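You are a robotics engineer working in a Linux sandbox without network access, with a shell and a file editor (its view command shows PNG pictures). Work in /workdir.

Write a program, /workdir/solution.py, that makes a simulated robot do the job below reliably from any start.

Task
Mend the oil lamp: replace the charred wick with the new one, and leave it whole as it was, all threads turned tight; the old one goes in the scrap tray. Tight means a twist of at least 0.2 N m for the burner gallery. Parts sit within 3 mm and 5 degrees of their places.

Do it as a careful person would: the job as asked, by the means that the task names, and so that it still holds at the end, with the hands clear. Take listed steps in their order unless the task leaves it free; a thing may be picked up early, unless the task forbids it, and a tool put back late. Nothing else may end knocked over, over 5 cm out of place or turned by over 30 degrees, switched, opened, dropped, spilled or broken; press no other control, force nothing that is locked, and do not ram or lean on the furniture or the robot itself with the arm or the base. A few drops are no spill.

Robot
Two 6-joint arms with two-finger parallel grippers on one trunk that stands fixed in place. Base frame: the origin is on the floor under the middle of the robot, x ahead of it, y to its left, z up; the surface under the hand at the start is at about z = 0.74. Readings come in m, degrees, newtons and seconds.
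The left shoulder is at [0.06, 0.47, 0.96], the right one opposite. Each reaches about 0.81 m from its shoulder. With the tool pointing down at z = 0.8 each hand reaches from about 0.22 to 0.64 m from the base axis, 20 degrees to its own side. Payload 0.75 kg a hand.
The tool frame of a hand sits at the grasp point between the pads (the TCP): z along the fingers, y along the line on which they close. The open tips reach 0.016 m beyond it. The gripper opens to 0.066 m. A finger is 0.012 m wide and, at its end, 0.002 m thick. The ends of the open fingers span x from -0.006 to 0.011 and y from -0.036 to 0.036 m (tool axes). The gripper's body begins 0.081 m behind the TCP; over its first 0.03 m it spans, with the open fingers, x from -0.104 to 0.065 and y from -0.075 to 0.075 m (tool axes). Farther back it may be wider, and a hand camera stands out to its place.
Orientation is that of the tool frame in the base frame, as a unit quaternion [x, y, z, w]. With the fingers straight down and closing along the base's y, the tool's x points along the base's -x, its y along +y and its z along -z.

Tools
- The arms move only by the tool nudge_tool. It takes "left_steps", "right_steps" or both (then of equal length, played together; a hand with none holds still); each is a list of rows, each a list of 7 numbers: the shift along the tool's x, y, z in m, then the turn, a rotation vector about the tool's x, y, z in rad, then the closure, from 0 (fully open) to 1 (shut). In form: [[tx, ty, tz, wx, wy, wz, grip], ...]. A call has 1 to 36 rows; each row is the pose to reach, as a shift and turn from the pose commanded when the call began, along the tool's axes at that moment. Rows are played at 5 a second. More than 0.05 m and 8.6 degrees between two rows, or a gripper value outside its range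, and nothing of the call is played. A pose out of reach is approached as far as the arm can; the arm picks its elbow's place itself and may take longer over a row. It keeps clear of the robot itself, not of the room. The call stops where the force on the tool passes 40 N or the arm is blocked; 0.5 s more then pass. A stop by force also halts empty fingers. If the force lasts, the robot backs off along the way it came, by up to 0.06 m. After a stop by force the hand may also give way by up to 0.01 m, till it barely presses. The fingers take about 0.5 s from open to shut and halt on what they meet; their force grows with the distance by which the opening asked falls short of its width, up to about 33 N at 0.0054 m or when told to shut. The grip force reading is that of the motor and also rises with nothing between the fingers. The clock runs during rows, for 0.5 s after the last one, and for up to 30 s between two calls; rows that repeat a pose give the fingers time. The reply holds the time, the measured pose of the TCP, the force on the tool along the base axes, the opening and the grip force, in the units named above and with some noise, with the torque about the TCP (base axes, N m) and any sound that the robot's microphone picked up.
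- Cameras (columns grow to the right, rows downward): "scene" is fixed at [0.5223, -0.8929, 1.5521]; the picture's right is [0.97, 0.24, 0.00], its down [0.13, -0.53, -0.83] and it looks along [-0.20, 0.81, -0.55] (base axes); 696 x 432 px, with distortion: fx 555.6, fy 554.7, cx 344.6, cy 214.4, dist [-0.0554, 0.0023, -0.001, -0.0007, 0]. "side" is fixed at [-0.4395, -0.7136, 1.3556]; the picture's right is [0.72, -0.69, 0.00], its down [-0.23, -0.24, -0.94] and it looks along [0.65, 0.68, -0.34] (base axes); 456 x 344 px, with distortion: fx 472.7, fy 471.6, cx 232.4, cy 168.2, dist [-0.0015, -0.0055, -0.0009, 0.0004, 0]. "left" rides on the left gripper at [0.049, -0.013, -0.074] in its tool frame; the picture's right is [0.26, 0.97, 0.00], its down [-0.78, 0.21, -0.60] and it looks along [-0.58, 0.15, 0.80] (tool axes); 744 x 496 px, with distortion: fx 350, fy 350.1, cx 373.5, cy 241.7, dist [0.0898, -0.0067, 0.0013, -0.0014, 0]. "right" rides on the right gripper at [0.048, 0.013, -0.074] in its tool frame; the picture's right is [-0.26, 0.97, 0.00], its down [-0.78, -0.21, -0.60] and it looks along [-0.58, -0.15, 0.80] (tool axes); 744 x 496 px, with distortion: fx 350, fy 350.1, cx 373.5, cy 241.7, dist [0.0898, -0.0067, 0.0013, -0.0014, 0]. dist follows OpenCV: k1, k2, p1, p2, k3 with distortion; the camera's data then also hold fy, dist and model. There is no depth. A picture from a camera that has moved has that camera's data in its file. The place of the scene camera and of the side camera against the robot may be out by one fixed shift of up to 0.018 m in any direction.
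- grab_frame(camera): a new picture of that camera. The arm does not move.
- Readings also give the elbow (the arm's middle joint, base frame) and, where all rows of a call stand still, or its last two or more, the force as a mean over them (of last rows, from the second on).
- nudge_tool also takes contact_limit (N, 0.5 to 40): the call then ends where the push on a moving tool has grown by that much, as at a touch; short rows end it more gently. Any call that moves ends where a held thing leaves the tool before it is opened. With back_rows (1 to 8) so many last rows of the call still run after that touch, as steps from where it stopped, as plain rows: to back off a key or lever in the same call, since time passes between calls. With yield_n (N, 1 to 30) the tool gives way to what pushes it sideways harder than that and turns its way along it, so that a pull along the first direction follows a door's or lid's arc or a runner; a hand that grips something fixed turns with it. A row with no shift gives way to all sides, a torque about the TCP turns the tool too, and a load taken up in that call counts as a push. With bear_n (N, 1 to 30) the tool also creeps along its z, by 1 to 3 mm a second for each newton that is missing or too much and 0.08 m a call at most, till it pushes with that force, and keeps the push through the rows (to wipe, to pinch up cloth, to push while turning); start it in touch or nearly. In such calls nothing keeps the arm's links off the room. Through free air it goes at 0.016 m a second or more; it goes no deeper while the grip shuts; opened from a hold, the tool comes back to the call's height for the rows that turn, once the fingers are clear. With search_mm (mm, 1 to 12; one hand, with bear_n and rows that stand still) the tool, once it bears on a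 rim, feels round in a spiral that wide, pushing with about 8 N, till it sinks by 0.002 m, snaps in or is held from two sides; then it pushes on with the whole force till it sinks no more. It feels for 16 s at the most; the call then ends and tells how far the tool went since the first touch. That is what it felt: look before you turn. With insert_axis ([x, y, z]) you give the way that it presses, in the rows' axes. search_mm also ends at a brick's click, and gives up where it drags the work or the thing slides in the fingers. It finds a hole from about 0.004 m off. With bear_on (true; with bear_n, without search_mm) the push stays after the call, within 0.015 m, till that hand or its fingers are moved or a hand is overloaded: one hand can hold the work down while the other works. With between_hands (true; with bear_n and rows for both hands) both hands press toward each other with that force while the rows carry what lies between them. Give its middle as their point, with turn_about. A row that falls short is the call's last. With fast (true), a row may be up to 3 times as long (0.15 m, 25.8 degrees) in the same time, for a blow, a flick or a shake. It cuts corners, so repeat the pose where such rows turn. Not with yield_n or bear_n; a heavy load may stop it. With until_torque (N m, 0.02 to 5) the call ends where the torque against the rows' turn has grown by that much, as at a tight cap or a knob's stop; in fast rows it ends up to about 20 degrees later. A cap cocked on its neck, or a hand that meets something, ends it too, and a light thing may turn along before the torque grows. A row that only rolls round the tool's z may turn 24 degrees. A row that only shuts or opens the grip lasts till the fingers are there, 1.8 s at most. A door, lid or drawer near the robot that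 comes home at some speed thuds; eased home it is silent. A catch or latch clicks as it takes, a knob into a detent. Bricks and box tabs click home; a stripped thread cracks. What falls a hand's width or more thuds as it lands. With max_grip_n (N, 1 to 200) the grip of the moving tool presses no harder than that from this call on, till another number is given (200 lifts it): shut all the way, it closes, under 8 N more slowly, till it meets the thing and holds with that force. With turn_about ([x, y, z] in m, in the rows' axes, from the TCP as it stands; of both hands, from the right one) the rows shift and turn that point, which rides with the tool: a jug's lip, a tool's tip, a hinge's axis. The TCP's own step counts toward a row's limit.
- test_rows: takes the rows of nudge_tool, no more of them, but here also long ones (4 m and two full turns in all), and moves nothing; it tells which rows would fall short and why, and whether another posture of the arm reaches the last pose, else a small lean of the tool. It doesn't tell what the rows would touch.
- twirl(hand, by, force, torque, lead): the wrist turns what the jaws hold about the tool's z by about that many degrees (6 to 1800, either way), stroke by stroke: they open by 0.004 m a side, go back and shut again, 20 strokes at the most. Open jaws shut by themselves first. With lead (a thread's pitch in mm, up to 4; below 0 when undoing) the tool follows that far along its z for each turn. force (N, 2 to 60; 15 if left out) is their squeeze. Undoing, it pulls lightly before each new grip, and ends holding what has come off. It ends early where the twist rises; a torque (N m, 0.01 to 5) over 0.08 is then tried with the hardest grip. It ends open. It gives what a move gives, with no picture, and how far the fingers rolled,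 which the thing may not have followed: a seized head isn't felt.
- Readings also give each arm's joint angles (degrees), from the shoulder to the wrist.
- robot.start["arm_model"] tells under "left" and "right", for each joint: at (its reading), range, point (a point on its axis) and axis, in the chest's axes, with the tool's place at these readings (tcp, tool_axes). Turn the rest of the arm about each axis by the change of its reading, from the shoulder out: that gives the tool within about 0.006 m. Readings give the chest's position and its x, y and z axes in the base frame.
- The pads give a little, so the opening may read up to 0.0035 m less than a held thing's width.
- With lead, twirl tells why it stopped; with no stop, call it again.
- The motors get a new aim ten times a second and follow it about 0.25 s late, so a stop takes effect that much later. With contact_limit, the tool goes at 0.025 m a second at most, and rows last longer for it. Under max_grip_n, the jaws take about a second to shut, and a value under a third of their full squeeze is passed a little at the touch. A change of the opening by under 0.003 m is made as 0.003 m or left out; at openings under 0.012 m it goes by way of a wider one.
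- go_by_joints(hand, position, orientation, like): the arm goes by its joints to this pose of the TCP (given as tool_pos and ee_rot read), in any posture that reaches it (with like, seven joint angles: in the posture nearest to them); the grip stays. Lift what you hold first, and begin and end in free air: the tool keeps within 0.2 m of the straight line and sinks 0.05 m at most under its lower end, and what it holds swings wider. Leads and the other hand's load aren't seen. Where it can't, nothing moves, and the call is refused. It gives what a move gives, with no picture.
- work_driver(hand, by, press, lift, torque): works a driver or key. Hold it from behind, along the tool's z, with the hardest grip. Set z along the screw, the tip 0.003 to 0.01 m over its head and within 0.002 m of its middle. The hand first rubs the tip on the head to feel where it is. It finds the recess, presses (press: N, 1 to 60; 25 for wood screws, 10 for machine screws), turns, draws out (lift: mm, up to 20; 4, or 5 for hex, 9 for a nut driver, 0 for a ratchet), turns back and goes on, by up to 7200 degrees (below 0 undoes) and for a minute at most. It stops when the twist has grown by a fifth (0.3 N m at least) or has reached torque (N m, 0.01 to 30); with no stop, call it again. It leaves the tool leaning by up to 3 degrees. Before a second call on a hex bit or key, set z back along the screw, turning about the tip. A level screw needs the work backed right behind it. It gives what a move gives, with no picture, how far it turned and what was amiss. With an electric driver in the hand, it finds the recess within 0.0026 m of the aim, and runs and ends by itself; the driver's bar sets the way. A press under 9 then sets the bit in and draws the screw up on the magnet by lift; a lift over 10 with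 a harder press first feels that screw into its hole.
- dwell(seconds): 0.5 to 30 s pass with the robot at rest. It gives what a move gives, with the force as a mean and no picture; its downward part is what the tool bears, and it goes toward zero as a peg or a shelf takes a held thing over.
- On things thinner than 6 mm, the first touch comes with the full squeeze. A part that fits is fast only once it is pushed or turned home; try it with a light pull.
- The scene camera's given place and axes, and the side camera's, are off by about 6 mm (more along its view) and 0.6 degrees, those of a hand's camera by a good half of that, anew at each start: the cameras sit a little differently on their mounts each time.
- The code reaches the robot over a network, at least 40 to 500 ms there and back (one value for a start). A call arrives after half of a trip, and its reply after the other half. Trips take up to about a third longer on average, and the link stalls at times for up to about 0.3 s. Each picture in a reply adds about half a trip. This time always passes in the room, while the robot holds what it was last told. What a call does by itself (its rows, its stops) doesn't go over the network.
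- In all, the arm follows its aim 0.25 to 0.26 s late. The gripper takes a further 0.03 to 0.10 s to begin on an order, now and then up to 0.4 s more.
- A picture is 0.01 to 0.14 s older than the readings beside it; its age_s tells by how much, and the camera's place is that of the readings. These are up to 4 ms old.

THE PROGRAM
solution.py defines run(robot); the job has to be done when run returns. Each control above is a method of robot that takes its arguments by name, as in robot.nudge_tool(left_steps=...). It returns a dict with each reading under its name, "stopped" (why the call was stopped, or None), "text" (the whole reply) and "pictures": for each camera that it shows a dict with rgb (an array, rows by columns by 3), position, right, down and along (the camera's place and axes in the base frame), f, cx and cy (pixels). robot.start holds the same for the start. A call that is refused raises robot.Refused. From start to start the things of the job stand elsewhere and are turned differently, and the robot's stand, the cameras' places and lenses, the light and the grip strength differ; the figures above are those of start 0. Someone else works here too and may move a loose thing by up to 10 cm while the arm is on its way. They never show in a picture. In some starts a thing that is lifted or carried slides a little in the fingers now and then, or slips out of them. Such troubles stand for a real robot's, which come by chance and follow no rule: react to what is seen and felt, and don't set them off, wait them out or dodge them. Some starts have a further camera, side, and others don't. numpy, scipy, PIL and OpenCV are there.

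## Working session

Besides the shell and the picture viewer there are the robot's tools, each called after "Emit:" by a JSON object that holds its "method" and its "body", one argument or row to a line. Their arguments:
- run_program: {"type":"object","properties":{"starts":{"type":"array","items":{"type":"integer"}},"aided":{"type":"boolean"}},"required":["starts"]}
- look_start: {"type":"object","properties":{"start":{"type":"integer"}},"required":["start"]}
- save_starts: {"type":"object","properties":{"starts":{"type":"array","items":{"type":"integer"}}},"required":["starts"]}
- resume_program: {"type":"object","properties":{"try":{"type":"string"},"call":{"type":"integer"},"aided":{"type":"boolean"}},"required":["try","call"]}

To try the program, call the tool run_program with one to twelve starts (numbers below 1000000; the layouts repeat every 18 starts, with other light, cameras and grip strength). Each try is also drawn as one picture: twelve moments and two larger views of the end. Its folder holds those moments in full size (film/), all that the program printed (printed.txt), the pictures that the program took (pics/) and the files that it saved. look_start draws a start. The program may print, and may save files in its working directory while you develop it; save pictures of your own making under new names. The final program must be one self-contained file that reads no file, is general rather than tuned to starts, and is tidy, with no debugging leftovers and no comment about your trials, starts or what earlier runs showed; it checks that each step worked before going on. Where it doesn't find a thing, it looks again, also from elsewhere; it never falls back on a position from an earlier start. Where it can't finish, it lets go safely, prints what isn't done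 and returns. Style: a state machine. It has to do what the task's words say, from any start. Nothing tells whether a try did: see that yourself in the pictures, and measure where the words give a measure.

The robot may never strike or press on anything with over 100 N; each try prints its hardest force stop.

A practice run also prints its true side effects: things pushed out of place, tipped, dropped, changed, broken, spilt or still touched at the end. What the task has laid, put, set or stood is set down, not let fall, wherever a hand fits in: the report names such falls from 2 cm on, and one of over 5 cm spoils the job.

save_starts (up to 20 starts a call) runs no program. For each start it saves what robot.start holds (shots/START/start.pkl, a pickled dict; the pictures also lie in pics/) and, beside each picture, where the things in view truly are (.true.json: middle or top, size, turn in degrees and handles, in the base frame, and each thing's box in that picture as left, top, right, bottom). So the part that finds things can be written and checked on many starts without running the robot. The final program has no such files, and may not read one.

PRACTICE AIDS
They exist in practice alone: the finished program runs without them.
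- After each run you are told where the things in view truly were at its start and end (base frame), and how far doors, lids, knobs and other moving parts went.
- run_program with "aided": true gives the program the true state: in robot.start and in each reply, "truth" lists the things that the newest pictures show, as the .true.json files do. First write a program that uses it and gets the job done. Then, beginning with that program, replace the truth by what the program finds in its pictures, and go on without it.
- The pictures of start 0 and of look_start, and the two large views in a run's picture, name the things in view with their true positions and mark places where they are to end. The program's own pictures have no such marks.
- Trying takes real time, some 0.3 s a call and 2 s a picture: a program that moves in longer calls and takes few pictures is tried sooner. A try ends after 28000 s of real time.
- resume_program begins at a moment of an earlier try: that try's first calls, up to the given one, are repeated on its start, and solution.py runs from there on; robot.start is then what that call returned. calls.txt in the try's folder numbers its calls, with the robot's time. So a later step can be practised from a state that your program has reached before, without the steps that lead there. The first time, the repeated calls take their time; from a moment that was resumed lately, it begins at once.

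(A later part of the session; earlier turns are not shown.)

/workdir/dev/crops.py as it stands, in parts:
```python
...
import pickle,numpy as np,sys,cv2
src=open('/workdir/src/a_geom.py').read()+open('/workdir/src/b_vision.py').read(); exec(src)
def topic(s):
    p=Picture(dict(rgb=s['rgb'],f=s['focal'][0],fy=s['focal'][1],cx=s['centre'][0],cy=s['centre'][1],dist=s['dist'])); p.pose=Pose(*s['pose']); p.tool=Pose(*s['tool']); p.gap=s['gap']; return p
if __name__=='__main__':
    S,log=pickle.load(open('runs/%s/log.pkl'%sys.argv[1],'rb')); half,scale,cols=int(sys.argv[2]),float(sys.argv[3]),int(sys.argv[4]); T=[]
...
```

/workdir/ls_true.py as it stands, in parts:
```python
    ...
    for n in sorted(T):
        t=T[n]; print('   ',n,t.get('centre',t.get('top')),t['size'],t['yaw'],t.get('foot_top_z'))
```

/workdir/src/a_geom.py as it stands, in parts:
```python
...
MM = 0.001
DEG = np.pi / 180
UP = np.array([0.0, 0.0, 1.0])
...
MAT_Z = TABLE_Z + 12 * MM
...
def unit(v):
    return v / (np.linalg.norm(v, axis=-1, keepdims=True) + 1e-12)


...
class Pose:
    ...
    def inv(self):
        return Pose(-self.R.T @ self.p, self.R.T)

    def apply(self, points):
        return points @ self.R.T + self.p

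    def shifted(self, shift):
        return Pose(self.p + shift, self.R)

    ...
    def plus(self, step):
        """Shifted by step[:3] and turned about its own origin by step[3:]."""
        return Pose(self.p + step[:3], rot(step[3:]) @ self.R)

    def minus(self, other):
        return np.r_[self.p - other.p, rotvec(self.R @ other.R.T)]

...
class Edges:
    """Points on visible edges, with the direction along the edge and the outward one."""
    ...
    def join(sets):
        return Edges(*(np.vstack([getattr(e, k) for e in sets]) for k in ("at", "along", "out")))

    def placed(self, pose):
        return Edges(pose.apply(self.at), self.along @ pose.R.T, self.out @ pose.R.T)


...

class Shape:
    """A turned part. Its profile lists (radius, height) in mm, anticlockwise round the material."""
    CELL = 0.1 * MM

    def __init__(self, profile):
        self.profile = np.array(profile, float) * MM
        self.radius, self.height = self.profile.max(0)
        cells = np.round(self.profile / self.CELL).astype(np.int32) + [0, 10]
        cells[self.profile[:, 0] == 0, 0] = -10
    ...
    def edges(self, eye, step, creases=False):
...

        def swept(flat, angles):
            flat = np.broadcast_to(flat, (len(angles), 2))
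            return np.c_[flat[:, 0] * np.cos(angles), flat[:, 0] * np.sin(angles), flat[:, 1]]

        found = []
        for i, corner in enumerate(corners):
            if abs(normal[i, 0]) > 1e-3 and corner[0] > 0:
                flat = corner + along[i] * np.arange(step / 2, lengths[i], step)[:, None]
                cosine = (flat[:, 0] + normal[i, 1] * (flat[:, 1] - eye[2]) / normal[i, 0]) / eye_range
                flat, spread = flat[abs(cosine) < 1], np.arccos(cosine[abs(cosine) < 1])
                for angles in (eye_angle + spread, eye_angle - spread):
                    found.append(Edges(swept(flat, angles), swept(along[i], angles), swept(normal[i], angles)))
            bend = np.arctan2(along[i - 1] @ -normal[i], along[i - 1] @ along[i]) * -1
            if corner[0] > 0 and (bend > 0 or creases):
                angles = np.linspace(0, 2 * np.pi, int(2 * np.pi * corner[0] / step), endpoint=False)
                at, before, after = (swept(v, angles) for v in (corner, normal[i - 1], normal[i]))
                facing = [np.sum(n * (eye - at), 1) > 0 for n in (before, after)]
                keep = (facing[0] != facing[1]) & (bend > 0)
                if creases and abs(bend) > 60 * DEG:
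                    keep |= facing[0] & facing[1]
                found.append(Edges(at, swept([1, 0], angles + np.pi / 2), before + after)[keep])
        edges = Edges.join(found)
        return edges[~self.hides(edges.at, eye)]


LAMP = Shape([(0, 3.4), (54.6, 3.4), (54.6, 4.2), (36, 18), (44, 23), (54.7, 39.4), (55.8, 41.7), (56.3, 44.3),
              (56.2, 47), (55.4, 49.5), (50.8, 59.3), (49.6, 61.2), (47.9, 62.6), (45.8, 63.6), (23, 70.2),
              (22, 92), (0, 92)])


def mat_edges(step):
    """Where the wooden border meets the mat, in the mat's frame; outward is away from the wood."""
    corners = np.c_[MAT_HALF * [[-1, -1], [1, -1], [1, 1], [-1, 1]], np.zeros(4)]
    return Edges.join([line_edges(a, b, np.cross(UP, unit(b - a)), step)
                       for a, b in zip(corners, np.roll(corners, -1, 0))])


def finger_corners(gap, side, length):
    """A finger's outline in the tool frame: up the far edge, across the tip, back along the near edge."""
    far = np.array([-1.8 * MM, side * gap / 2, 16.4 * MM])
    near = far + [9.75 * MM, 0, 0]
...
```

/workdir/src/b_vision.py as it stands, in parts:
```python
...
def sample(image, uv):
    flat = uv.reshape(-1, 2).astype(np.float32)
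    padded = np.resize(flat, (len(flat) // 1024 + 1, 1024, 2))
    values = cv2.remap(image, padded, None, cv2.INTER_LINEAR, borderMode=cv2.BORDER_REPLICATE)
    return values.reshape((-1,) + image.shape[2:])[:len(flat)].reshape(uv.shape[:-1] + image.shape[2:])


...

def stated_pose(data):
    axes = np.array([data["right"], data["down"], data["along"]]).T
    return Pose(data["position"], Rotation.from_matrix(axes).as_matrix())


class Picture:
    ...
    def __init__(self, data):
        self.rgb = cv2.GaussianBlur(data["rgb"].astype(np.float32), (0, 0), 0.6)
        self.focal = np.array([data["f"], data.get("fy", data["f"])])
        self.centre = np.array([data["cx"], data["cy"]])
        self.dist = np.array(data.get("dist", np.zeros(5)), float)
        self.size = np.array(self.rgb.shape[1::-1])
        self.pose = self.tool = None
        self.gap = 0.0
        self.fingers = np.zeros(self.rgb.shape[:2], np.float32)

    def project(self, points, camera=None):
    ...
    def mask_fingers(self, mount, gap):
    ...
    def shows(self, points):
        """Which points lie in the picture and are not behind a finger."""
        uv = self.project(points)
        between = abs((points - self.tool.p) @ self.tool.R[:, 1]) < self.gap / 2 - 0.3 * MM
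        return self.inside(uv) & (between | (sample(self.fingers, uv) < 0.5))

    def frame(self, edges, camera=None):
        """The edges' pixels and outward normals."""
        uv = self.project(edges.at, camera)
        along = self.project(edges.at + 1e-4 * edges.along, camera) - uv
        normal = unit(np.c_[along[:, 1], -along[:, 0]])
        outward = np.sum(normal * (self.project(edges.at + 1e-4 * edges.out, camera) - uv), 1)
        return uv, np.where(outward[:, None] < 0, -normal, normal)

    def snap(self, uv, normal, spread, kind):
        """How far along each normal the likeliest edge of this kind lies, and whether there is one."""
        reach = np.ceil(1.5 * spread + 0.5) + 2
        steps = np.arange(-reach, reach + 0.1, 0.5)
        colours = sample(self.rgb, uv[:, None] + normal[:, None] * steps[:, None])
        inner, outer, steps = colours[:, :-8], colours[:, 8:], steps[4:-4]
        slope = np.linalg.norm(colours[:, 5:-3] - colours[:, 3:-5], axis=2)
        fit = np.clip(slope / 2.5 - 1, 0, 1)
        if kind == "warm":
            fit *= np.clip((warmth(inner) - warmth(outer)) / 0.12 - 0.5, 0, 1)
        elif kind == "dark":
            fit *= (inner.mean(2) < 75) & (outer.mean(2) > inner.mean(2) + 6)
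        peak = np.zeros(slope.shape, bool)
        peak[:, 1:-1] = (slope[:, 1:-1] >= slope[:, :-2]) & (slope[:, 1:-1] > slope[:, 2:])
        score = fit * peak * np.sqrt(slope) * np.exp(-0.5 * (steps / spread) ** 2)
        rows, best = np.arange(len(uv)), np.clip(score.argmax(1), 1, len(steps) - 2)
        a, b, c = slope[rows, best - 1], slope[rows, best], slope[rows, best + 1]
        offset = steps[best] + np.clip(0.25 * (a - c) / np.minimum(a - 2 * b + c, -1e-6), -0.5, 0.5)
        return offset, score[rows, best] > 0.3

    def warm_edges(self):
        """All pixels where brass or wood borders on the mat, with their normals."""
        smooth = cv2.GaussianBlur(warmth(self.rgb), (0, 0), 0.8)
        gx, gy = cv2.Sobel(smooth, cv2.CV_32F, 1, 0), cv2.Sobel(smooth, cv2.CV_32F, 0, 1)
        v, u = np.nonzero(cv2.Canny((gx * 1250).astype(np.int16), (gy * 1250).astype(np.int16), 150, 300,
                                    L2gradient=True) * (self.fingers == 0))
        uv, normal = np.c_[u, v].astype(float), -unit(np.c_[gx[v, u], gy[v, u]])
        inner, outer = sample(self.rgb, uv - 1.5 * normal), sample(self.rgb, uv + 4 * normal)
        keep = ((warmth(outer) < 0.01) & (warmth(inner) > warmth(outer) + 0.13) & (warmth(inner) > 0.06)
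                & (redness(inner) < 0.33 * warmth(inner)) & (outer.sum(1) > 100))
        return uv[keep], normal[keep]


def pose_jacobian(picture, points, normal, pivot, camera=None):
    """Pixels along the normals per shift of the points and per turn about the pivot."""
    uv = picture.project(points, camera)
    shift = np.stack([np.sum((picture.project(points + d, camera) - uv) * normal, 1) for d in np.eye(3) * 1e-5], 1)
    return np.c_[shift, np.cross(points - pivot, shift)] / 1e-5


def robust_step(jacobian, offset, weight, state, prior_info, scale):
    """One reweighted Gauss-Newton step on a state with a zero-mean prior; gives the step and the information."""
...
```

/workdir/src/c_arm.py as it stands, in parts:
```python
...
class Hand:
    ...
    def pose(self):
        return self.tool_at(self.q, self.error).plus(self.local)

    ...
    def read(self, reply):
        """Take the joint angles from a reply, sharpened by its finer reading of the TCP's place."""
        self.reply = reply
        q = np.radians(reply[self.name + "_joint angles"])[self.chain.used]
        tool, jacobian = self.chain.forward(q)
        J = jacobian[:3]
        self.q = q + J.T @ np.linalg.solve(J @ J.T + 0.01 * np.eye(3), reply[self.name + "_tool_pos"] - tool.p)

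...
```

View /workdir/pics/m.jpg

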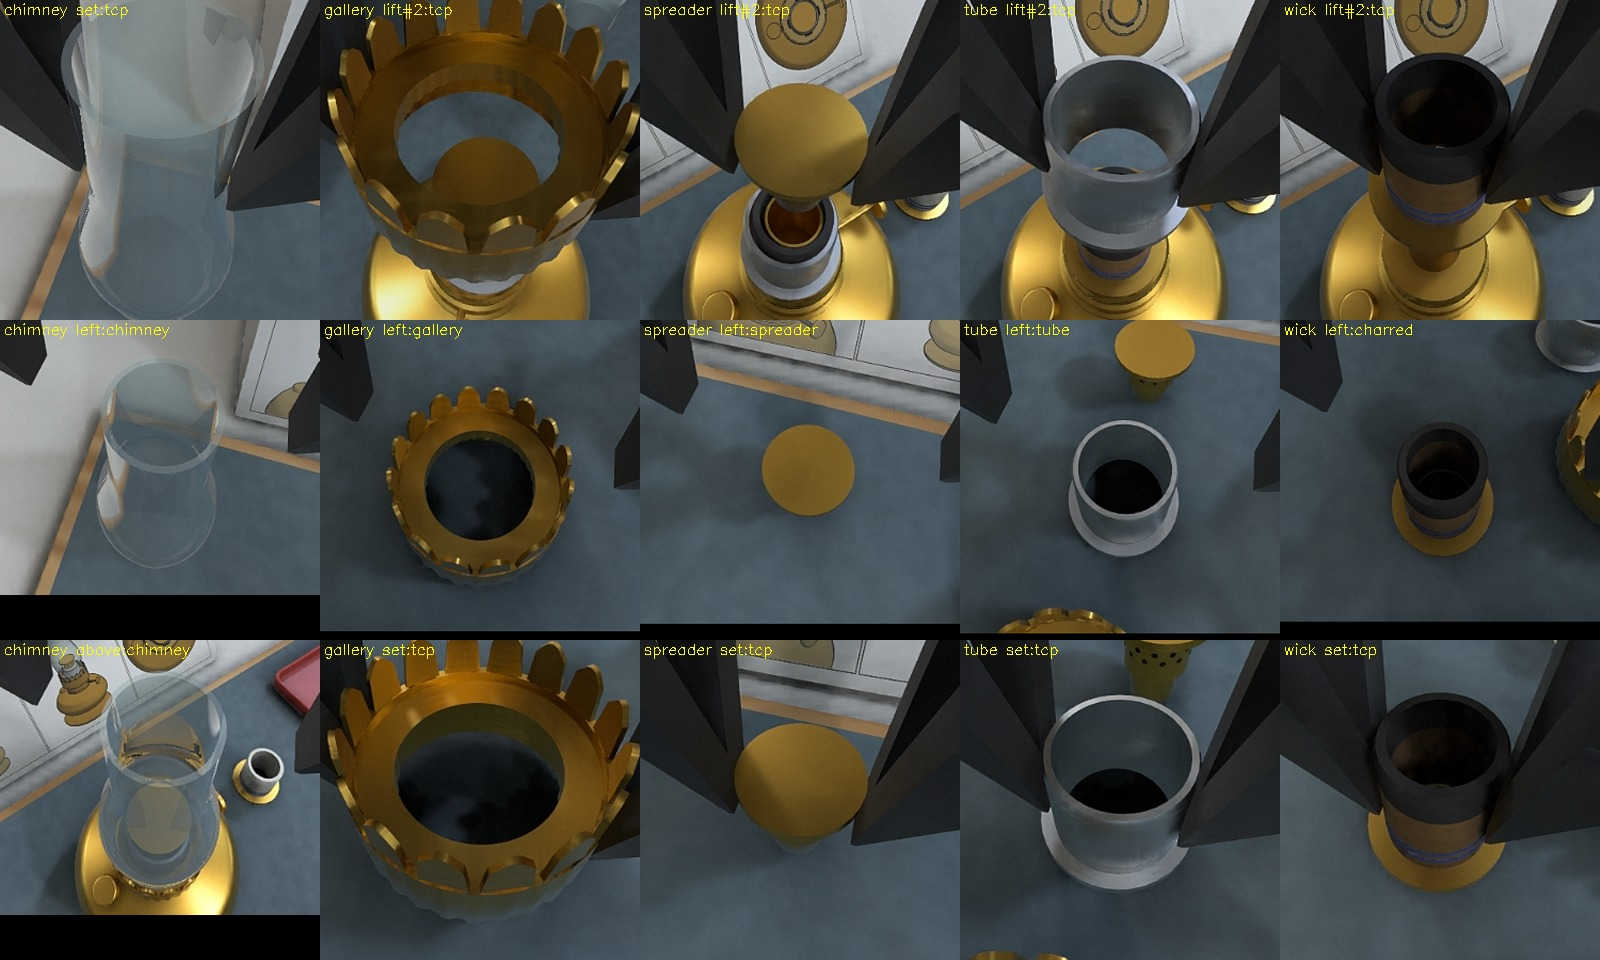

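```bash
cd /workdir
cat > dev/rect.py <<'E'
import sys; sys.path.insert(0,'/workdir/dev')
from crops import *
S,log=pickle.load(open('runs/011_start0/log.pkl','rb'))
def snap(tag,k=0): return [s for s in S if s['tag']==tag][k]
def prof(tag,c,z,rmax,ang=(0,360),ring=None):
    p=topic(snap(tag)); r=np.arange(3,rmax,0.1); a=np.radians(np.arange(*ang,3.0))
    def G(c):
        P=np.stack([c[0]+r[None]*MM*np.cos(a)[:,None],c[1]+r[None]*MM*np.sin(a)[:,None],np.full((len(a),len(r)),MAT_Z+z*MM)],-1)
        I=np.sqrt(sample(p.rgb,p.project(P))); return np.median(np.linalg.norm(I[:,2:]-I[:,:-2],axis=2),0)
    c=np.array(c[:2])
    for st in (1,0.3,0.1):
        c=max((c+np.array([i,j])*st*MM for i in range(-5,6) for j in range(-5,6)),key=lambda c:(G(c)**2).sum())
    g=G(c); pk=[i for i in range(1,len(g)-1) if g[i]>g[i-1] and g[i]>=g[i+1] and g[i]>0.15*g.max()]
    print(tag,z,'centre',np.round(c*1e3,1),[(round(r[i+1],1),round(float(g[i]),2)) for i in pk],'cam height %.0f'%((p.pose.p[2]-MAT_Z)*1e3-z))
L=[0.3625,0.1277]
T=lambda tag,n:[v for k,v in snap(tag)['truth'].items() if n in k][0]['centre']
prof('lamp5 top',L,128,14); prof('lamp5 top',L,92,30); prof('lamp4 top',L,132,18); prof('lamp4 top',L,128,12); prof('lamp3 top',L,126,22,(60,200));prof('lamp2 top',L,146.5,20)
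prof('tube left',T('tube left','tube'),31,22); prof('tube left',T('tube left','tube'),2,26,(90,270));prof('wick left',T('wick left','charred'),40,18);prof('wick left',T('wick left','charred'),3,24,(70,250))
prof('spreader left',T('spreader left','spreader'),32.5,20); prof('gallery left',T('gallery left','gallery'),17,32); prof('chimney left',T('chimney left','chimney'),140,26)
prof('gallery set',T('gallery left','gallery'),17,32);prof('tube set',T('tube left','tube'),31,22);prof('wick set',T('wick left','charred'),40,18);prof('chimney set',T('chimney left','chimney'),140,26)
E
python3 dev/rect.py | sed 's/np.float64//g'; python3 - <<'E'
import json,numpy as np
for s in range(18):
    T={}
    import glob
    for f in glob.glob('/workdir/shots/%d/pics/*.true.json'%s):
        for t in json.load(open(f))['things']: T[t['name']]=t
    g=lambda n:np.array(T[n]['centre'][:2]) if n in T else np.full(2,np.nan)
    l,w,t=g('oil lamp'),g('new wick'),g('scrap tray'); d=lambda p,y:np.hypot(p[0]-.06,p[1]-y)
    print(s,'lamp',l,'%.2f'%d(l,.47),'wick-lamp',np.round(w-l,3),'L %.2f R %.2f'%(d(w,.47),d(w,-.47)),'tray-lamp',np.round(t-l,3),'L %.2f'%d(t,.47),T.get('scrap tray',{}).get('yaw'))
E
```

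```text
lamp5 top 128 centre [361.  124.7] [((9.5), 2.96), ((10.5), 0.85)] cam height 105
lamp5 top 92 centre [361.  124.7] [((10.9), 0.39), ((11.1), 0.4), ((21.3), 0.55), ((22.1), 0.79)] cam height 141
lamp4 top 132 centre [360.  125.3] [((9.2), 2.34), ((10.3), 3.08), ((11.3), 0.94), ((14.5), 0.63), ((14.7), 0.61)] cam height 102
lamp4 top 128 centre [361.2 124.5] [((9.5), 2.3), ((10.7), 2.93), ((11.6), 0.93)] cam height 106
lamp3 top 126 centre [361.9 125.3] [((8.5), 2.36), ((9.7), 3.03), ((10.2), 1.44), ((14.6), 0.5), ((15.2), 3.32), ((16.9), 1.02)] cam height 107
lamp2 top 146.5 centre [361.6 124.7] [((16.2), 0.9)] cam height 101
tube left 31 centre [365.1 260. ] [((15.3), 2.75), ((17.0), 1.7)] cam height 117
tube left 2 centre [365.4 260. ] [((7.6), 0.28), ((9.7), 0.45), ((10.4), 0.31), ((17.7), 0.85), ((21.4), 1.87)] cam height 146
wick left 40 centre [288.5 337. ] [((3.5), 0.35), ((11.6), 1.72), ((14.2), 0.42), ((14.5), 0.43)] cam height 115
wick left 3 centre [288.4 337. ] [((8.1), 0.2), ((11.8), 0.15), ((12.4), 0.26), ((12.6), 0.24), ((12.9), 0.24), ((13.3), 0.23), ((14.5), 0.65), ((20.1), 0.75)] cam height 152
spreader left 32.5 centre [417.4 259.7] [((16.1), 0.86)] cam height 126
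gallery left 17 centre [297.5 260.7] [((18.5), 1.44), ((26.5), 0.44), ((27.2), 0.34), ((27.5), 0.38), ((27.8), 0.33), ((28.2), 0.42)] cam height 123
chimney left 140 centre [410.4 403.7] [((16.1), 0.58), ((17.9), 0.33)] cam height 100
gallery set 17 centre [301.4 260.4] [((19.7), 1.69), ((28.2), 0.43), ((29.6), 0.3), ((29.8), 0.27), ((30.4), 0.27)] cam height 73
tube set 31 centre [365.5 258.4] [((15.3), 3.38), ((17.0), 2.24)] cam height 66
wick set 40 centre [288.9 336.7] [((11.8), 1.49), ((14.2), 1.57)] cam height 63
chimney set 140 centre [408.  404.5] [((3.6), 0.04), ((3.9), 0.03), ((4.3), 0.04), ((4.5), 0.04), ((4.9), 0.05), ((5.5), 0.04), ((5.7), 0.04), ((6.0), 0.04), ((6.3), 0.03), ((6.6), 0.04), ((6.8), 0.03), ((7.1), 0.03), ((7.3), 0.03), ((7.6), 0.03), ((8.1), 0.03), ((8.5), 0.04), ((8.9), 0.03), ((9.2), 0.03), ((9.6), 0.04), ((10.1), 0.03), ((10.3), 0.03), ((10.9), 0.04), ((11.5), 0.04), ((11.7), 0.04), ((11.9), 0.04), ((12.3), 0.05), ((12.5), 0.05), ((13.0), 0.07), ((13.5), 0.07), ((13.9), 0.08), ((14.2), 0.06), ((14.7), 0.07), ((15.3), 0.17), ((16.0), 0.08), ((16.3), 0.07), ((16.5), 0.08), ((16.8), 0.07), ((17.0), 0.08), ((17.3), 0.08), ((17.8), 0.13), ((18.0), 0.18), ((18.2), 0.18), ((18.5), 0.14), ((18.7), 0.1), ((19.0), 0.09), ((19.6), 0.09), ((19.9), 0.08), ((20.2), 0.09), ((20.5), 0.08), ((21.0), 0.06), ((21.2), 0.06), ((21.8), 0.06), ((22.1), 0.06), ((22.6), 0.05), ((22.8), 0.06), ((23.0), 0.05), ((23.4), 0.06), ((23.7), 0.06), ((23.9), 0.06), ((24.1), 0.05), ((24.3), 0.04), ((24.9), 0.05), ((25.5), 0.06)] cam height 48
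0 lamp [0.36  0.125] 0.46 wick-lamp [ 0.006 -0.112] L 0.55 R 0.57 tray-lamp [ 0.03 -0.25] L 0.68 -90.0
1 lamp [0.36  0.125] 0.46 wick-lamp [ 0.027 -0.15 ] L 0.59 R 0.55 tray-lamp [ 0.03 -0.25] L 0.68 -90.0
2 lamp [0.36  0.125] 0.46 wick-lamp [-0.073 -0.134] L 0.53 R 0.51 tray-lamp [ 0.03 -0.25] L 0.68 -90.0
3 lamp [0.36  0.125] 0.46 wick-lamp [-0.042 -0.123] L 0.53 R 0.54 tray-lamp [-0.005 -0.221] L 0.64 178.0
4 lamp [0.46  0.125] 0.53 wick-lamp [-0.068 -0.113] L 0.57 R 0.59 tray-lamp [-0.051 -0.211] L 0.66 -171.0
5 lamp [0.36  0.125] 0.46 wick-lamp [-0.022 -0.125] L 0.55 R 0.55 tray-lamp [ 0.03 -0.25] L 0.68 -90.0
6 lamp [0.41  0.025] 0.57 wick-lamp [-0.077 -0.112] L 0.62 R 0.47 tray-lamp [-0.063 -0.241] L 0.74 -18.0
7 lamp [0.36  0.125] 0.46 wick-lamp [ 0.035 -0.124] L 0.58 R 0.58 tray-lamp [ 0.03 -0.25] L 0.68 -90.0
8 lamp [0.41  0.175] 0.46 wick-lamp [-0.05 -0.15] L 0.54 R 0.58 tray-lamp [ 0.03 -0.25] L 0.66 -90.0
9 lamp [0.36  0.125] 0.46 wick-lamp [-0.056 -0.111] L 0.52 R 0.54 tray-lamp [-0.005 -0.233] L 0.65 -43.0
10 lamp [0.36  0.125] 0.46 wick-lamp [-0.079 -0.109] L 0.50 R 0.53 tray-lamp [ 0.03 -0.25] L 0.68 -90.0
11 lamp [0.41  0.125] 0.49 wick-lamp [-0.073 -0.113] L 0.54 R 0.56 tray-lamp [-0.054 -0.229] L 0.65 65.0
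12 lamp [0.36  0.125] 0.46 wick-lamp [-0.071 -0.136] L 0.53 R 0.51 tray-lamp [ 0.03 -0.25] L 0.68 -90.0
13 lamp [0.36  0.125] 0.46 wick-lamp [-0.022 -0.136] L 0.56 R 0.54 tray-lamp [ 0.03 -0.25] L 0.68 -90.0
14 lamp [0.41  0.125] 0.49 wick-lamp [-0.015 -0.15 ] L 0.60 R 0.56 tray-lamp [ 0.03 -0.25] L 0.71 -90.0
15 lamp [0.36  0.125] 0.46 wick-lamp [-0.001 -0.146] L 0.57 R 0.54 tray-lamp [ 0.03 -0.25] L 0.68 -90.0
16 lamp [0.41  0.075] 0.53 wick-lamp [-0.07  -0.126] L 0.59 R 0.50 tray-lamp [ 0.033 -0.203] L 0.71 97.0
17 lamp [0.41  0.175] 0.46 wick-lamp [-0.019 -0.149] L 0.55 R 0.60 tray-lamp [ 0.03 -0.25] L 0.66 -90.0
```

```bash
cd /workdir
python3 - <<'E'
s=open('src/a_geom.py').read()
a=s.index("class Shape:"); b=s.index("def mat_edges")
s=s[:a]+'''def swept(flat, angles):
    """Points or directions given as (radius, height), turned round the z axis."""
    flat = np.broadcast_to(flat, (len(angles), 2))
    return np.c_[flat[:, 0] * np.cos(angles), flat[:, 0] * np.sin(angles), flat[:, 1]]


def circle_edges(radius, height, step):
    angles = np.linspace(0, 2 * np.pi, int(2 * np.pi * radius / step), endpoint=False)
    return Edges(swept([radius, height], angles), swept([1, 0], angles + np.pi / 2), swept([1, 0], angles))


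class Shape:
    """A turned part. Its profile lists (radius, height) in mm, anticlockwise round the material.

    Its edges in a picture are the rims, given like the profile, and the outline of the sides listed."""
    CELL = 0.1 * MM

    def __init__(self, profile, rims=(), sides=(), clear=False):
        self.profile, self.rims, self.sides = np.array(profile, float) * MM, np.array(rims, float) * MM, sides
        self.radius, self.height = self.profile.max(0)
        cells = np.round(self.profile / self.CELL).astype(np.int32) + [0, 10]
        cells[self.profile[:, 0] == 0, 0] = -10
        solid = np.zeros((cells[:, 1].max() + 10, cells[:, 0].max() + 10), np.uint8)
        self.solid = solid if clear else cv2.erode(cv2.fillPoly(solid, [cells], 1), np.ones((3, 3)))

    def hides(self, points, eye):
        """Which points the part hides from the eye, both given in the part's own frame."""
        ray = unit(eye - points)
        middle = np.sum((UP * self.height / 2 - points) * ray, 1)
        bound = np.hypot(self.radius, self.height / 2)
        first = np.maximum(middle - bound, 0.7 * MM)
        reach = first[:, None] + np.maximum(middle + bound - first, 0)[:, None] * np.linspace(0, 1, 80) ** 1.4
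        way = points[:, None] + ray[:, None] * reach[..., None]
        row = np.clip(way[..., 2] / self.CELL + 10.5, 0, self.solid.shape[0] - 1).astype(int)
        col = np.minimum(np.hypot(way[..., 0], way[..., 1]) / self.CELL + 0.5, self.solid.shape[1] - 1).astype(int)
        return self.solid[row, col].any(1)

    def edges(self, eye, step):
        found = [circle_edges(radius, height, step) for radius, height in self.rims]
        along = unit(np.roll(self.profile, -1, 0) - self.profile)
        normal = np.c_[along[:, 1], -along[:, 0]]
        for i in self.sides:
            start, end = self.profile[i], self.profile[i + 1]
            flat = start + along[i] * np.arange(step / 2, np.linalg.norm(end - start), step)[:, None]
            cosine = (flat[:, 0] + normal[i, 1] * (flat[:, 1] - eye[2]) / normal[i, 0]) / np.hypot(*eye[:2])
            flat, spread = flat[abs(cosine) < 1], np.arccos(cosine[abs(cosine) < 1])
            for angles in (np.arctan2(eye[1], eye[0]) + spread, np.arctan2(eye[1], eye[0]) - spread):
                found.append(Edges(swept(flat, angles), swept(along[i], angles), swept(normal[i], angles)))
            if i - 1 in self.sides and along[i] @ normal[i - 1] < 0:
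                rim = circle_edges(*start, step)
                before, after = (rim.out * n[0] + UP * n[1] for n in (normal[i - 1], normal[i]))
                facing = [np.sum(n * (eye - rim.at), 1) > 0 for n in (before, after)]
                found.append(Edges(rim.at, rim.along, before + after)[facing[0] != facing[1]])
        edges = Edges.join(found)
        return edges[~self.hides(edges.at, eye)]


LAMP = Shape([(0, 3.4), (54.6, 3.4), (54.6, 4.2), (36, 18), (44, 23), (54.7, 39.4), (55.8, 41.7), (56.3, 44.3),
              (56.2, 47), (55.4, 49.5), (50.8, 59.3), (49.6, 61.2), (47.9, 62.6), (45.8, 63.6), (23, 70.2),
              (22, 92), (10.6, 92), (10.6, 128), (0, 128)], rims=[(54.6, 3.4)], sides=range(1, 14))
CENTRE_TUBE = Shape([(9.5, 0), (10.6, 0), (10.6, 36), (9.5, 36)], rims=[(9.5, 36), (10.6, 36)])
WICK = Shape([(11.6, 0), (20, 0), (20, 3), (14.3, 3), (14.3, 40), (11.6, 40)],
             rims=[(14.3, 40), (11.6, 40), (20, 3)], sides=[3])
TUBE = Shape([(15.3, 0), (21, 0), (21, 2), (17, 2), (17, 31), (15.3, 31)],
             rims=[(17, 31), (15.3, 31), (21, 2), (15.3, 0)], sides=[3])
SPREADER = Shape([(0, 0), (8.5, 0), (8.5, 14), (10.5, 14), (10.5, 30.5), (16, 30.5), (16, 32.5), (0, 32.5)],
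                 rims=[(16, 32.5), (16, 30.5), (8.5, 0)], sides=[1, 3])
GALLERY = Shape([(22.5, 0), (28.5, 0), (28.5, 30), (26.5, 30), (26.5, 17), (18.5, 17), (18.5, 11), (22.5, 11)],
                rims=[(18.5, 17), (18.5, 11), (26.5, 17)])
CHIMNEY = Shape([(0, 0), (25, 0), (25, 12), (28, 24), (29, 35), (28, 46), (21, 70), (19.3, 102), (18, 140), (0, 140)],
                rims=[(18, 140), (16.1, 140)], sides=range(1, 8), clear=True)


'''+s[b:]
open('src/a_geom.py','w').write(s)
s=open('src/b_vision.py').read()
s=s.replace('''    def warm_edges(self):''','''    def support(self, uv, normal, blur=0):
        """From 1 where the picture has an edge across the normal to -1 where it has one along it."""
        if blur not in self.fields:
            self.fields[blur] = edge_field(self.rgb, blur)
        field = sample(self.fields[blur], uv)
        return field[..., 0] * (normal[..., 0] ** 2 - normal[..., 1] ** 2) + field[..., 1] * 2 * normal.prod(-1)

    def warm_edges(self):''')
s=s.replace('''        self.gap = 0.0
        self.fingers''','''        self.gap = 0.0
        self.fields = {}
        self.fingers''')
s=s.replace('''def stated_pose(data):''','''def edge_field(rgb, blur=0):
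    """Each pixel's edge as a vector at twice its angle, of length near 1 for any clear edge."""
    soft = np.sqrt(rgb + 5)
    soft = cv2.GaussianBlur(soft, (0, 0), blur) if blur else soft
    gx, gy = cv2.Sobel(soft, cv2.CV_32F, 1, 0) / 8, cv2.Sobel(soft, cv2.CV_32F, 0, 1) / 8
    size = np.sqrt((gx * gx + gy * gy).sum(2))
    knee = 0.25 / (1 + blur)
    return np.stack([(gx * gx - gy * gy).sum(2), 2 * (gx * gy).sum(2)], -1) / (size * (size + knee) + 1e-6)[..., None]


def stated_pose(data):''')
s+='''

def visible_edges(picture, shape, pose, hidden, step):
    edges = shape.edges(pose.inv().apply(picture.pose.p), step).placed(pose)
    return edges[picture.shows(edges.at) & ~hidden(edges.at, picture.pose.p)]


def fit_part(picture, shape, guess, slack, tilt, hidden):
    """Fit a part's pose to its edges; slack (along the base axes) and tilt tell how far off the guess may be.

    Gives the pose and the share of its edge points that the picture bears out."""
    pose, slack = guess, np.array(slack, float)
    size = np.linalg.norm(guess.apply(UP * shape.height) - picture.pose.p) / picture.focal[0]
    for blur, reach in ((1.5, slack * 2.5), (0, np.minimum(slack * 2.5, 3 * size))):
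        edges = visible_edges(picture, shape, pose, hidden, 6 * size)
        if len(edges) < 12:
            return guess, 0.0
        counts = np.minimum(np.round(reach / (size * (1 + blur))), 12).astype(int)
        shifts = np.stack(np.meshgrid(*(np.arange(-n, n + 1) / max(n, 1) for n in counts)), -1).reshape(-1, 3) * reach
        score = picture.support(picture.project(edges.at + shifts[:, None]), picture.frame(edges)[1], blur).mean(1)
        score -= 0.01 * np.sum(((pose.p + shifts - guess.p) / slack) ** 2, 1)
        pose = pose.shifted(shifts[score.argmax()])
    middle = Pose(UP * shape.rims[0, 1])
    start = guess @ middle
    state = (pose @ middle).minus(start)
    prior = np.diag(np.r_[slack, tilt, tilt, 1e-4] ** -2.0)
    for spread in (3, 2, 1.5, 1, 1):
        centre = start.plus(state)
        edges = visible_edges(picture, shape, centre @ middle.inv(), hidden, 3 * size)
        if len(edges) < 20:
            return guess, 0.0
        uv, normal = picture.frame(edges)
        offset, found = picture.snap(uv, normal, spread, "any")
        jacobian = pose_jacobian(picture, edges.at, normal, centre.p)
        state += robust_step(jacobian, offset, found * 1.0, state, prior, 0.4 * spread)[0]
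    agree = found & (abs(offset) < 0.9) & (picture.support(uv + normal * offset[:, None], normal) > 0.15)
    return start.plus(state) @ middle.inv(), float(agree.mean())
'''
s=s.replace("fit = np.clip(slope / 2.5 - 1, 0, 1)","fit = np.clip(slope / (1.2 if kind == \"any\" else 2.5) - 1, 0, 1)")
open('src/b_vision.py','w').write(s)
E
cat > dev/fitparts.py <<'E'
import sys; sys.path.insert(0,'/workdir/dev')
from crops import *
np.set_printoptions(precision=2,suppress=True,linewidth=200,floatmode='fixed',sign=' ')
S,log=pickle.load(open('runs/011_start0/log.pkl','rb'))
none=lambda p,e:np.zeros(len(p),bool)
def snap(tag):
    k=0
    if '#' in tag: tag,k=tag.split('#')
    return [s for s in S if s['tag']==tag][int(k)]
def pic(tag):
    s=snap(tag); p=topic(s); p.mask_fingers(p.tool.inv()@p.pose,p.gap); return p
def tile(p,shape,pose,tag,size=320):
    e=visible_edges(p,shape,pose,none,1.2*MM); uv=p.project(e.at); c=(uv.min(0)+uv.max(0))/2; half=int(np.ptp(uv,axis=0).max()/2+12); k=size/2/half
    M=np.array([[-k,0,size/2+k*c[0]],[0,-k,size/2+k*c[1]]]); im=cv2.warpAffine((255*(p.rgb/255)**0.75).astype(np.uint8),M,(size,size),flags=cv2.INTER_CUBIC)
    for u,v in uv@M[:,:2].T+M[:,2]: cv2.circle(im,(int(u*16),int(v*16)),12,(255,0,255),-1,cv2.LINE_AA,4)
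    cv2.putText(im,tag,(3,14),0,0.5,(255,255,0)); return im
def sheet(T,cols=5):
    while len(T)%cols: T.append(T[0]*0)
    cv2.imwrite('pics/m.jpg',np.vstack([np.hstack(T[i:i+cols]) for i in range(0,len(T),cols)])[...,::-1],[1,92])
if __name__=='__main__':
    T=[]
    for n,shape,tn,zg in (('wick',WICK,'charred',33),('tube',TUBE,'tube',26),('spreader',SPREADER,'spreader',37),('gallery',GALLERY,'gallery',16),('chimney',CHIMNEY,'chimney',118)):
        for tag in (n+' lift#1',n+' lift#2',n+' set',n+' left',{'wick':'lamp1 side','tube':'lamp2 side','spreader':'tube left','gallery':'lamp1 side','chimney':'s#0'}[n]):
            if n=='chimney' and 'lift' in tag: tag={'1':'chimney above','2':'s#2'}[tag[-1]]
            p=pic(tag); s=snap(tag)
            held='lift' in tag or 'set' in tag
            if held: g=Pose(p.tool.p-UP*zg*MM); sl=[1.5*MM]*3; ti=2*DEG
            else:
                t=[v for k,v in s['truth'].items() if (tn if tag!='lamp1 side' or n!='wick' else 'new wick') in k][0]; g=Pose([*t['centre'][:2],t['foot_top_z'][0]]); sl=[2*MM,2*MM,0.5*MM]; ti=0.2*DEG
            pose,q=fit_part(p,shape,g,sl,ti,none); rel=p.tool.inv()@pose
            print('%-9s %-16s'%(n,tag),'q %.2f'%q,'d',(pose.p-g.p)*1e3,'axis',pose.R[:2,2]/DEG,'in tool' if held else '',(rel.p*1e3,rel.R[:2,2]/DEG) if held else '')
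            if '#1' not in tag: T.append(tile(p,shape,pose,tag))
    sheet(T,7) if 0 else sheet([T[i+4*j+(j==4)] for i in range(4) for j in range(5)])
E
python3 dev/fitparts.py | sed 's/array//g'
```

```text
wick      wick lift#1      q 0.68 d [ 0.72 -0.27  1.78] axis [ 0.42 -0.72] in tool (([-0.85,  0.35, 31.21]), ([-0.51, -0.13]))
wick      wick lift#2      q 0.64 d [ 0.72  0.35  2.24] axis [ 0.26 -1.15] in tool (([-0.26,  0.76, 30.76]), ([-0.94, -0.53]))
wick      wick set         q 0.68 d [ 0.67  0.23  1.87] axis [ 0.62 -0.61] in tool (([-0.76,  0.35, 31.12]), ([-0.42, -0.19]))
wick      wick left        q 0.77 d [-1.74 -0.98  0.72] axis [-0.07  0.02]  
wick      lamp1 side       q 0.89 d [-0.10  0.04 -0.00] axis [-0.01 -0.03]  
tube      tube lift#1      q 0.77 d [ 0.65 -0.11  0.66] axis [-0.24 -0.11] in tool (([-0.58,  0.39, 25.34]), ([ 0.23, -0.18]))
tube      tube lift#2      q 0.74 d [ 0.74 -0.02  0.65] axis [-0.44 -0.32] in tool (([-0.61,  0.47, 25.35]), ([ 0.29, -0.38]))
tube      tube set         q 0.73 d [ 0.59  0.36  0.75] axis [-0.25 -0.17] in tool (([-0.55,  0.54, 25.25]), ([ 0.17, -0.57]))
tube      tube left        q 0.83 d [-1.05 -2.08  0.32] axis [-0.02  0.01]  
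tube      lamp2 side       q 0.57 d [-0.08 -2.90  0.32] axis [-0.05  0.01]  
spreader  spreader lift#1  q 0.86 d [ 0.51 -0.51  0.43] axis [ 0.08 -0.09] in tool (([-0.84,  0.13, 36.57]), ([ 0.08, -0.11]))
spreader  spreader lift#2  q 0.76 d [ 0.77 -0.67  0.25] axis [-0.21  0.12] in tool (([-1.10,  0.20, 36.75]), ([ 0.37, -0.18]))
spreader  spreader set     q 0.76 d [ 1.24  0.16 -0.05] axis [-0.23 -0.09] in tool (([-1.14,  0.37, 37.05]), ([ 0.07, -0.42]))
spreader  spreader left    q 0.85 d [-0.65 -3.21  0.31] axis [-0.06 -0.01]  
spreader  tube left        q 0.77 d [-1.27 -2.68  0.63] axis [-0.06  0.01]  
gallery   gallery lift#1   q 0.49 d [-0.29 -1.61  2.07] axis [-0.27 -0.22] in tool (([  1.70,   0.48,  13.91]), ([-0.15, -0.51]))
gallery   gallery lift#2   q 0.85 d [-0.32 -1.66  2.39] axis [-0.11 -0.36] in tool (([  1.75,   0.51,  13.59]), ([-0.02, -0.71]))
gallery   gallery set      q 0.81 d [-1.57  0.48  2.11] axis [ 0.07 -0.47] in tool (([  1.52,   0.49,  13.89]), ([ 0.15, -0.53]))
gallery   gallery left     q 0.94 d [-0.45 -0.25 -0.18] axis [ 0.05  0.01]  
gallery   lamp1 side       q 0.42 d [-0.40  0.45  0.07] axis [ 0.00 -0.01]  
chimney   chimney above    q 0.65 d [ 1.32 -0.23  0.09] axis [-0.50  0.02]  
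chimney   s#2              q 0.70 d [ 1.28 -0.78 -0.17] axis [-0.16  0.04]  
chimney   chimney set      q 0.60 d [ 0.92 -0.33  1.05] axis [-0.23  0.44] in tool (([ -1.48,   0.01, 116.95]), ([ 0.50,  0.27]))
chimney   chimney left     q 0.66 d [ 0.29  0.13 -0.27] axis [-0.32  0.25]  
chimney   s#0              q 0.63 d [ 1.48 -3.57  0.03] axis [ 0.01  0.06]  
```

View /workdir/pics/m.jpg

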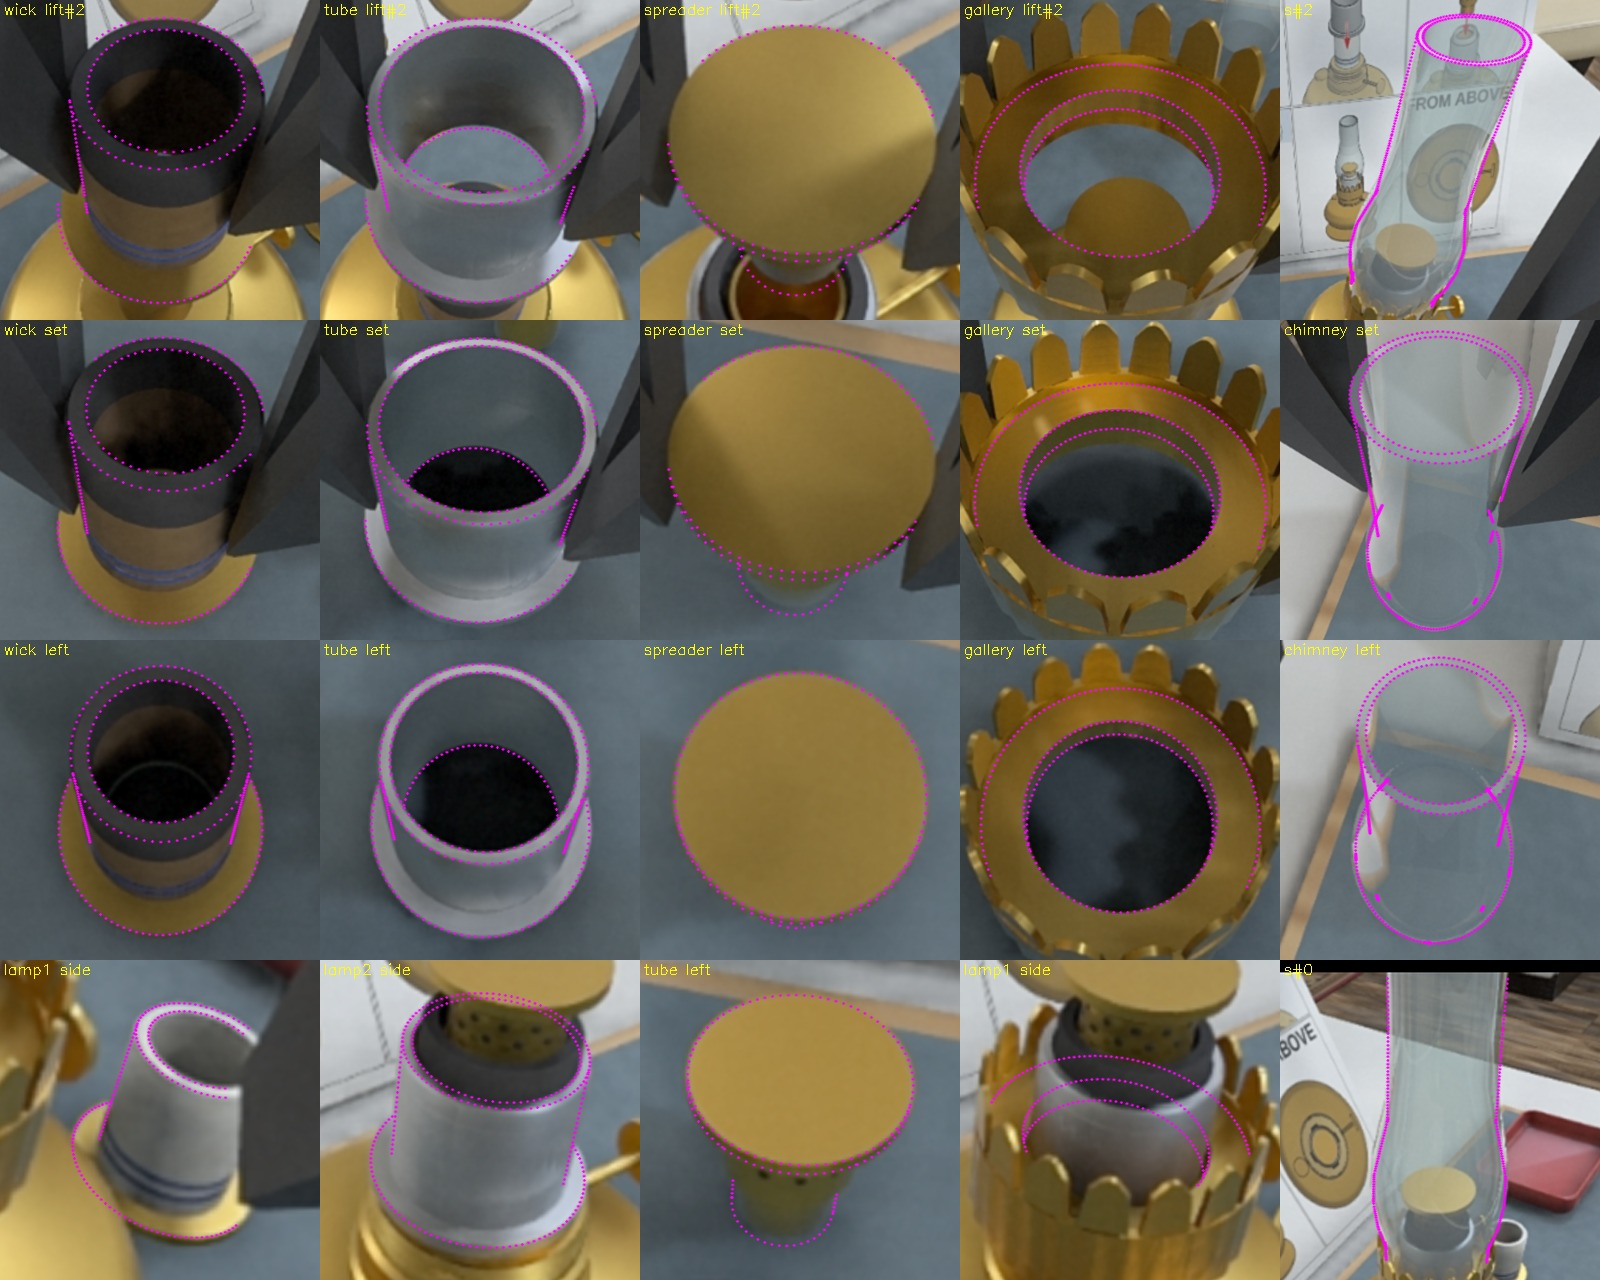

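```bash
cd /workdir && python3 - <<'E'
import pickle,numpy as np
np.set_printoptions(precision=2,suppress=True,linewidth=200)
for s in range(18):
    st=pickle.load(open('shots/%d/start.pkl'%s,'rb'))
    print(s,np.array(st['left_tool_pos']),np.array(st['right_tool_pos']),end=' | ' if s%2==0 else '\n')
print(np.array(st['arm_model']['left']['range']))
import cv2
T=[cv2.resize(pickle.load(open('shots/%d/start.pkl'%s,'rb'))['pictures']['right']['rgb'][::-1,::-1],(264,176),interpolation=cv2.INTER_AREA) for s in range(18)]
cv2.imwrite('pics/m.jpg',np.vstack([np.hstack(T[i:i+6]) for i in range(0,18,6)])[...,::-1],[1,90])
E
```

```text
0 [0.39 0.31 1.06] [ 0.29 -0.05  1.06] | 1 [0.32 0.27 1.12] [ 0.28 -0.06  1.09]
2 [0.34 0.24 1.06] [ 0.29 -0.04  1.06] | 3 [0.38 0.33 1.06] [ 0.29 -0.03  1.06]
4 [0.35 0.28 1.09] [ 0.29 -0.04  1.06] | 5 [0.36 0.22 1.06] [ 0.29 -0.05  1.06]
6 [0.27 0.1  1.06] [ 0.27 -0.1   1.08] | 7 [0.39 0.24 1.06] [ 0.28 -0.05  1.06]
8 [0.34 0.24 1.1 ] [ 0.28 -0.06  1.06] | 9 [0.31 0.28 1.14] [ 0.28 -0.07  1.06]
10 [0.35 0.24 1.06] [ 0.29 -0.04  1.06] | 11 [0.31 0.18 1.13] [ 0.28 -0.08  1.06]
12 [0.38 0.31 1.09] [ 0.29 -0.05  1.06] | 13 [0.35 0.22 1.06] [ 0.28 -0.08  1.06]
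14 [0.35 0.28 1.08] [ 0.29 -0.05  1.06] | 15 [0.29 0.2  1.13] [ 0.29 -0.03  1.06]
16 [0.35 0.22 1.06] [ 0.27 -0.1   1.08] | 17 [0.34 0.25 1.09] [ 0.29 -0.02  1.06]
[[-175.  175.]
 [-104.   70.]
 [   0.    0.]
 [   2.  178.]
 [-175.  175.]
 [-105.  126.]
 [-175.  175.]]
```

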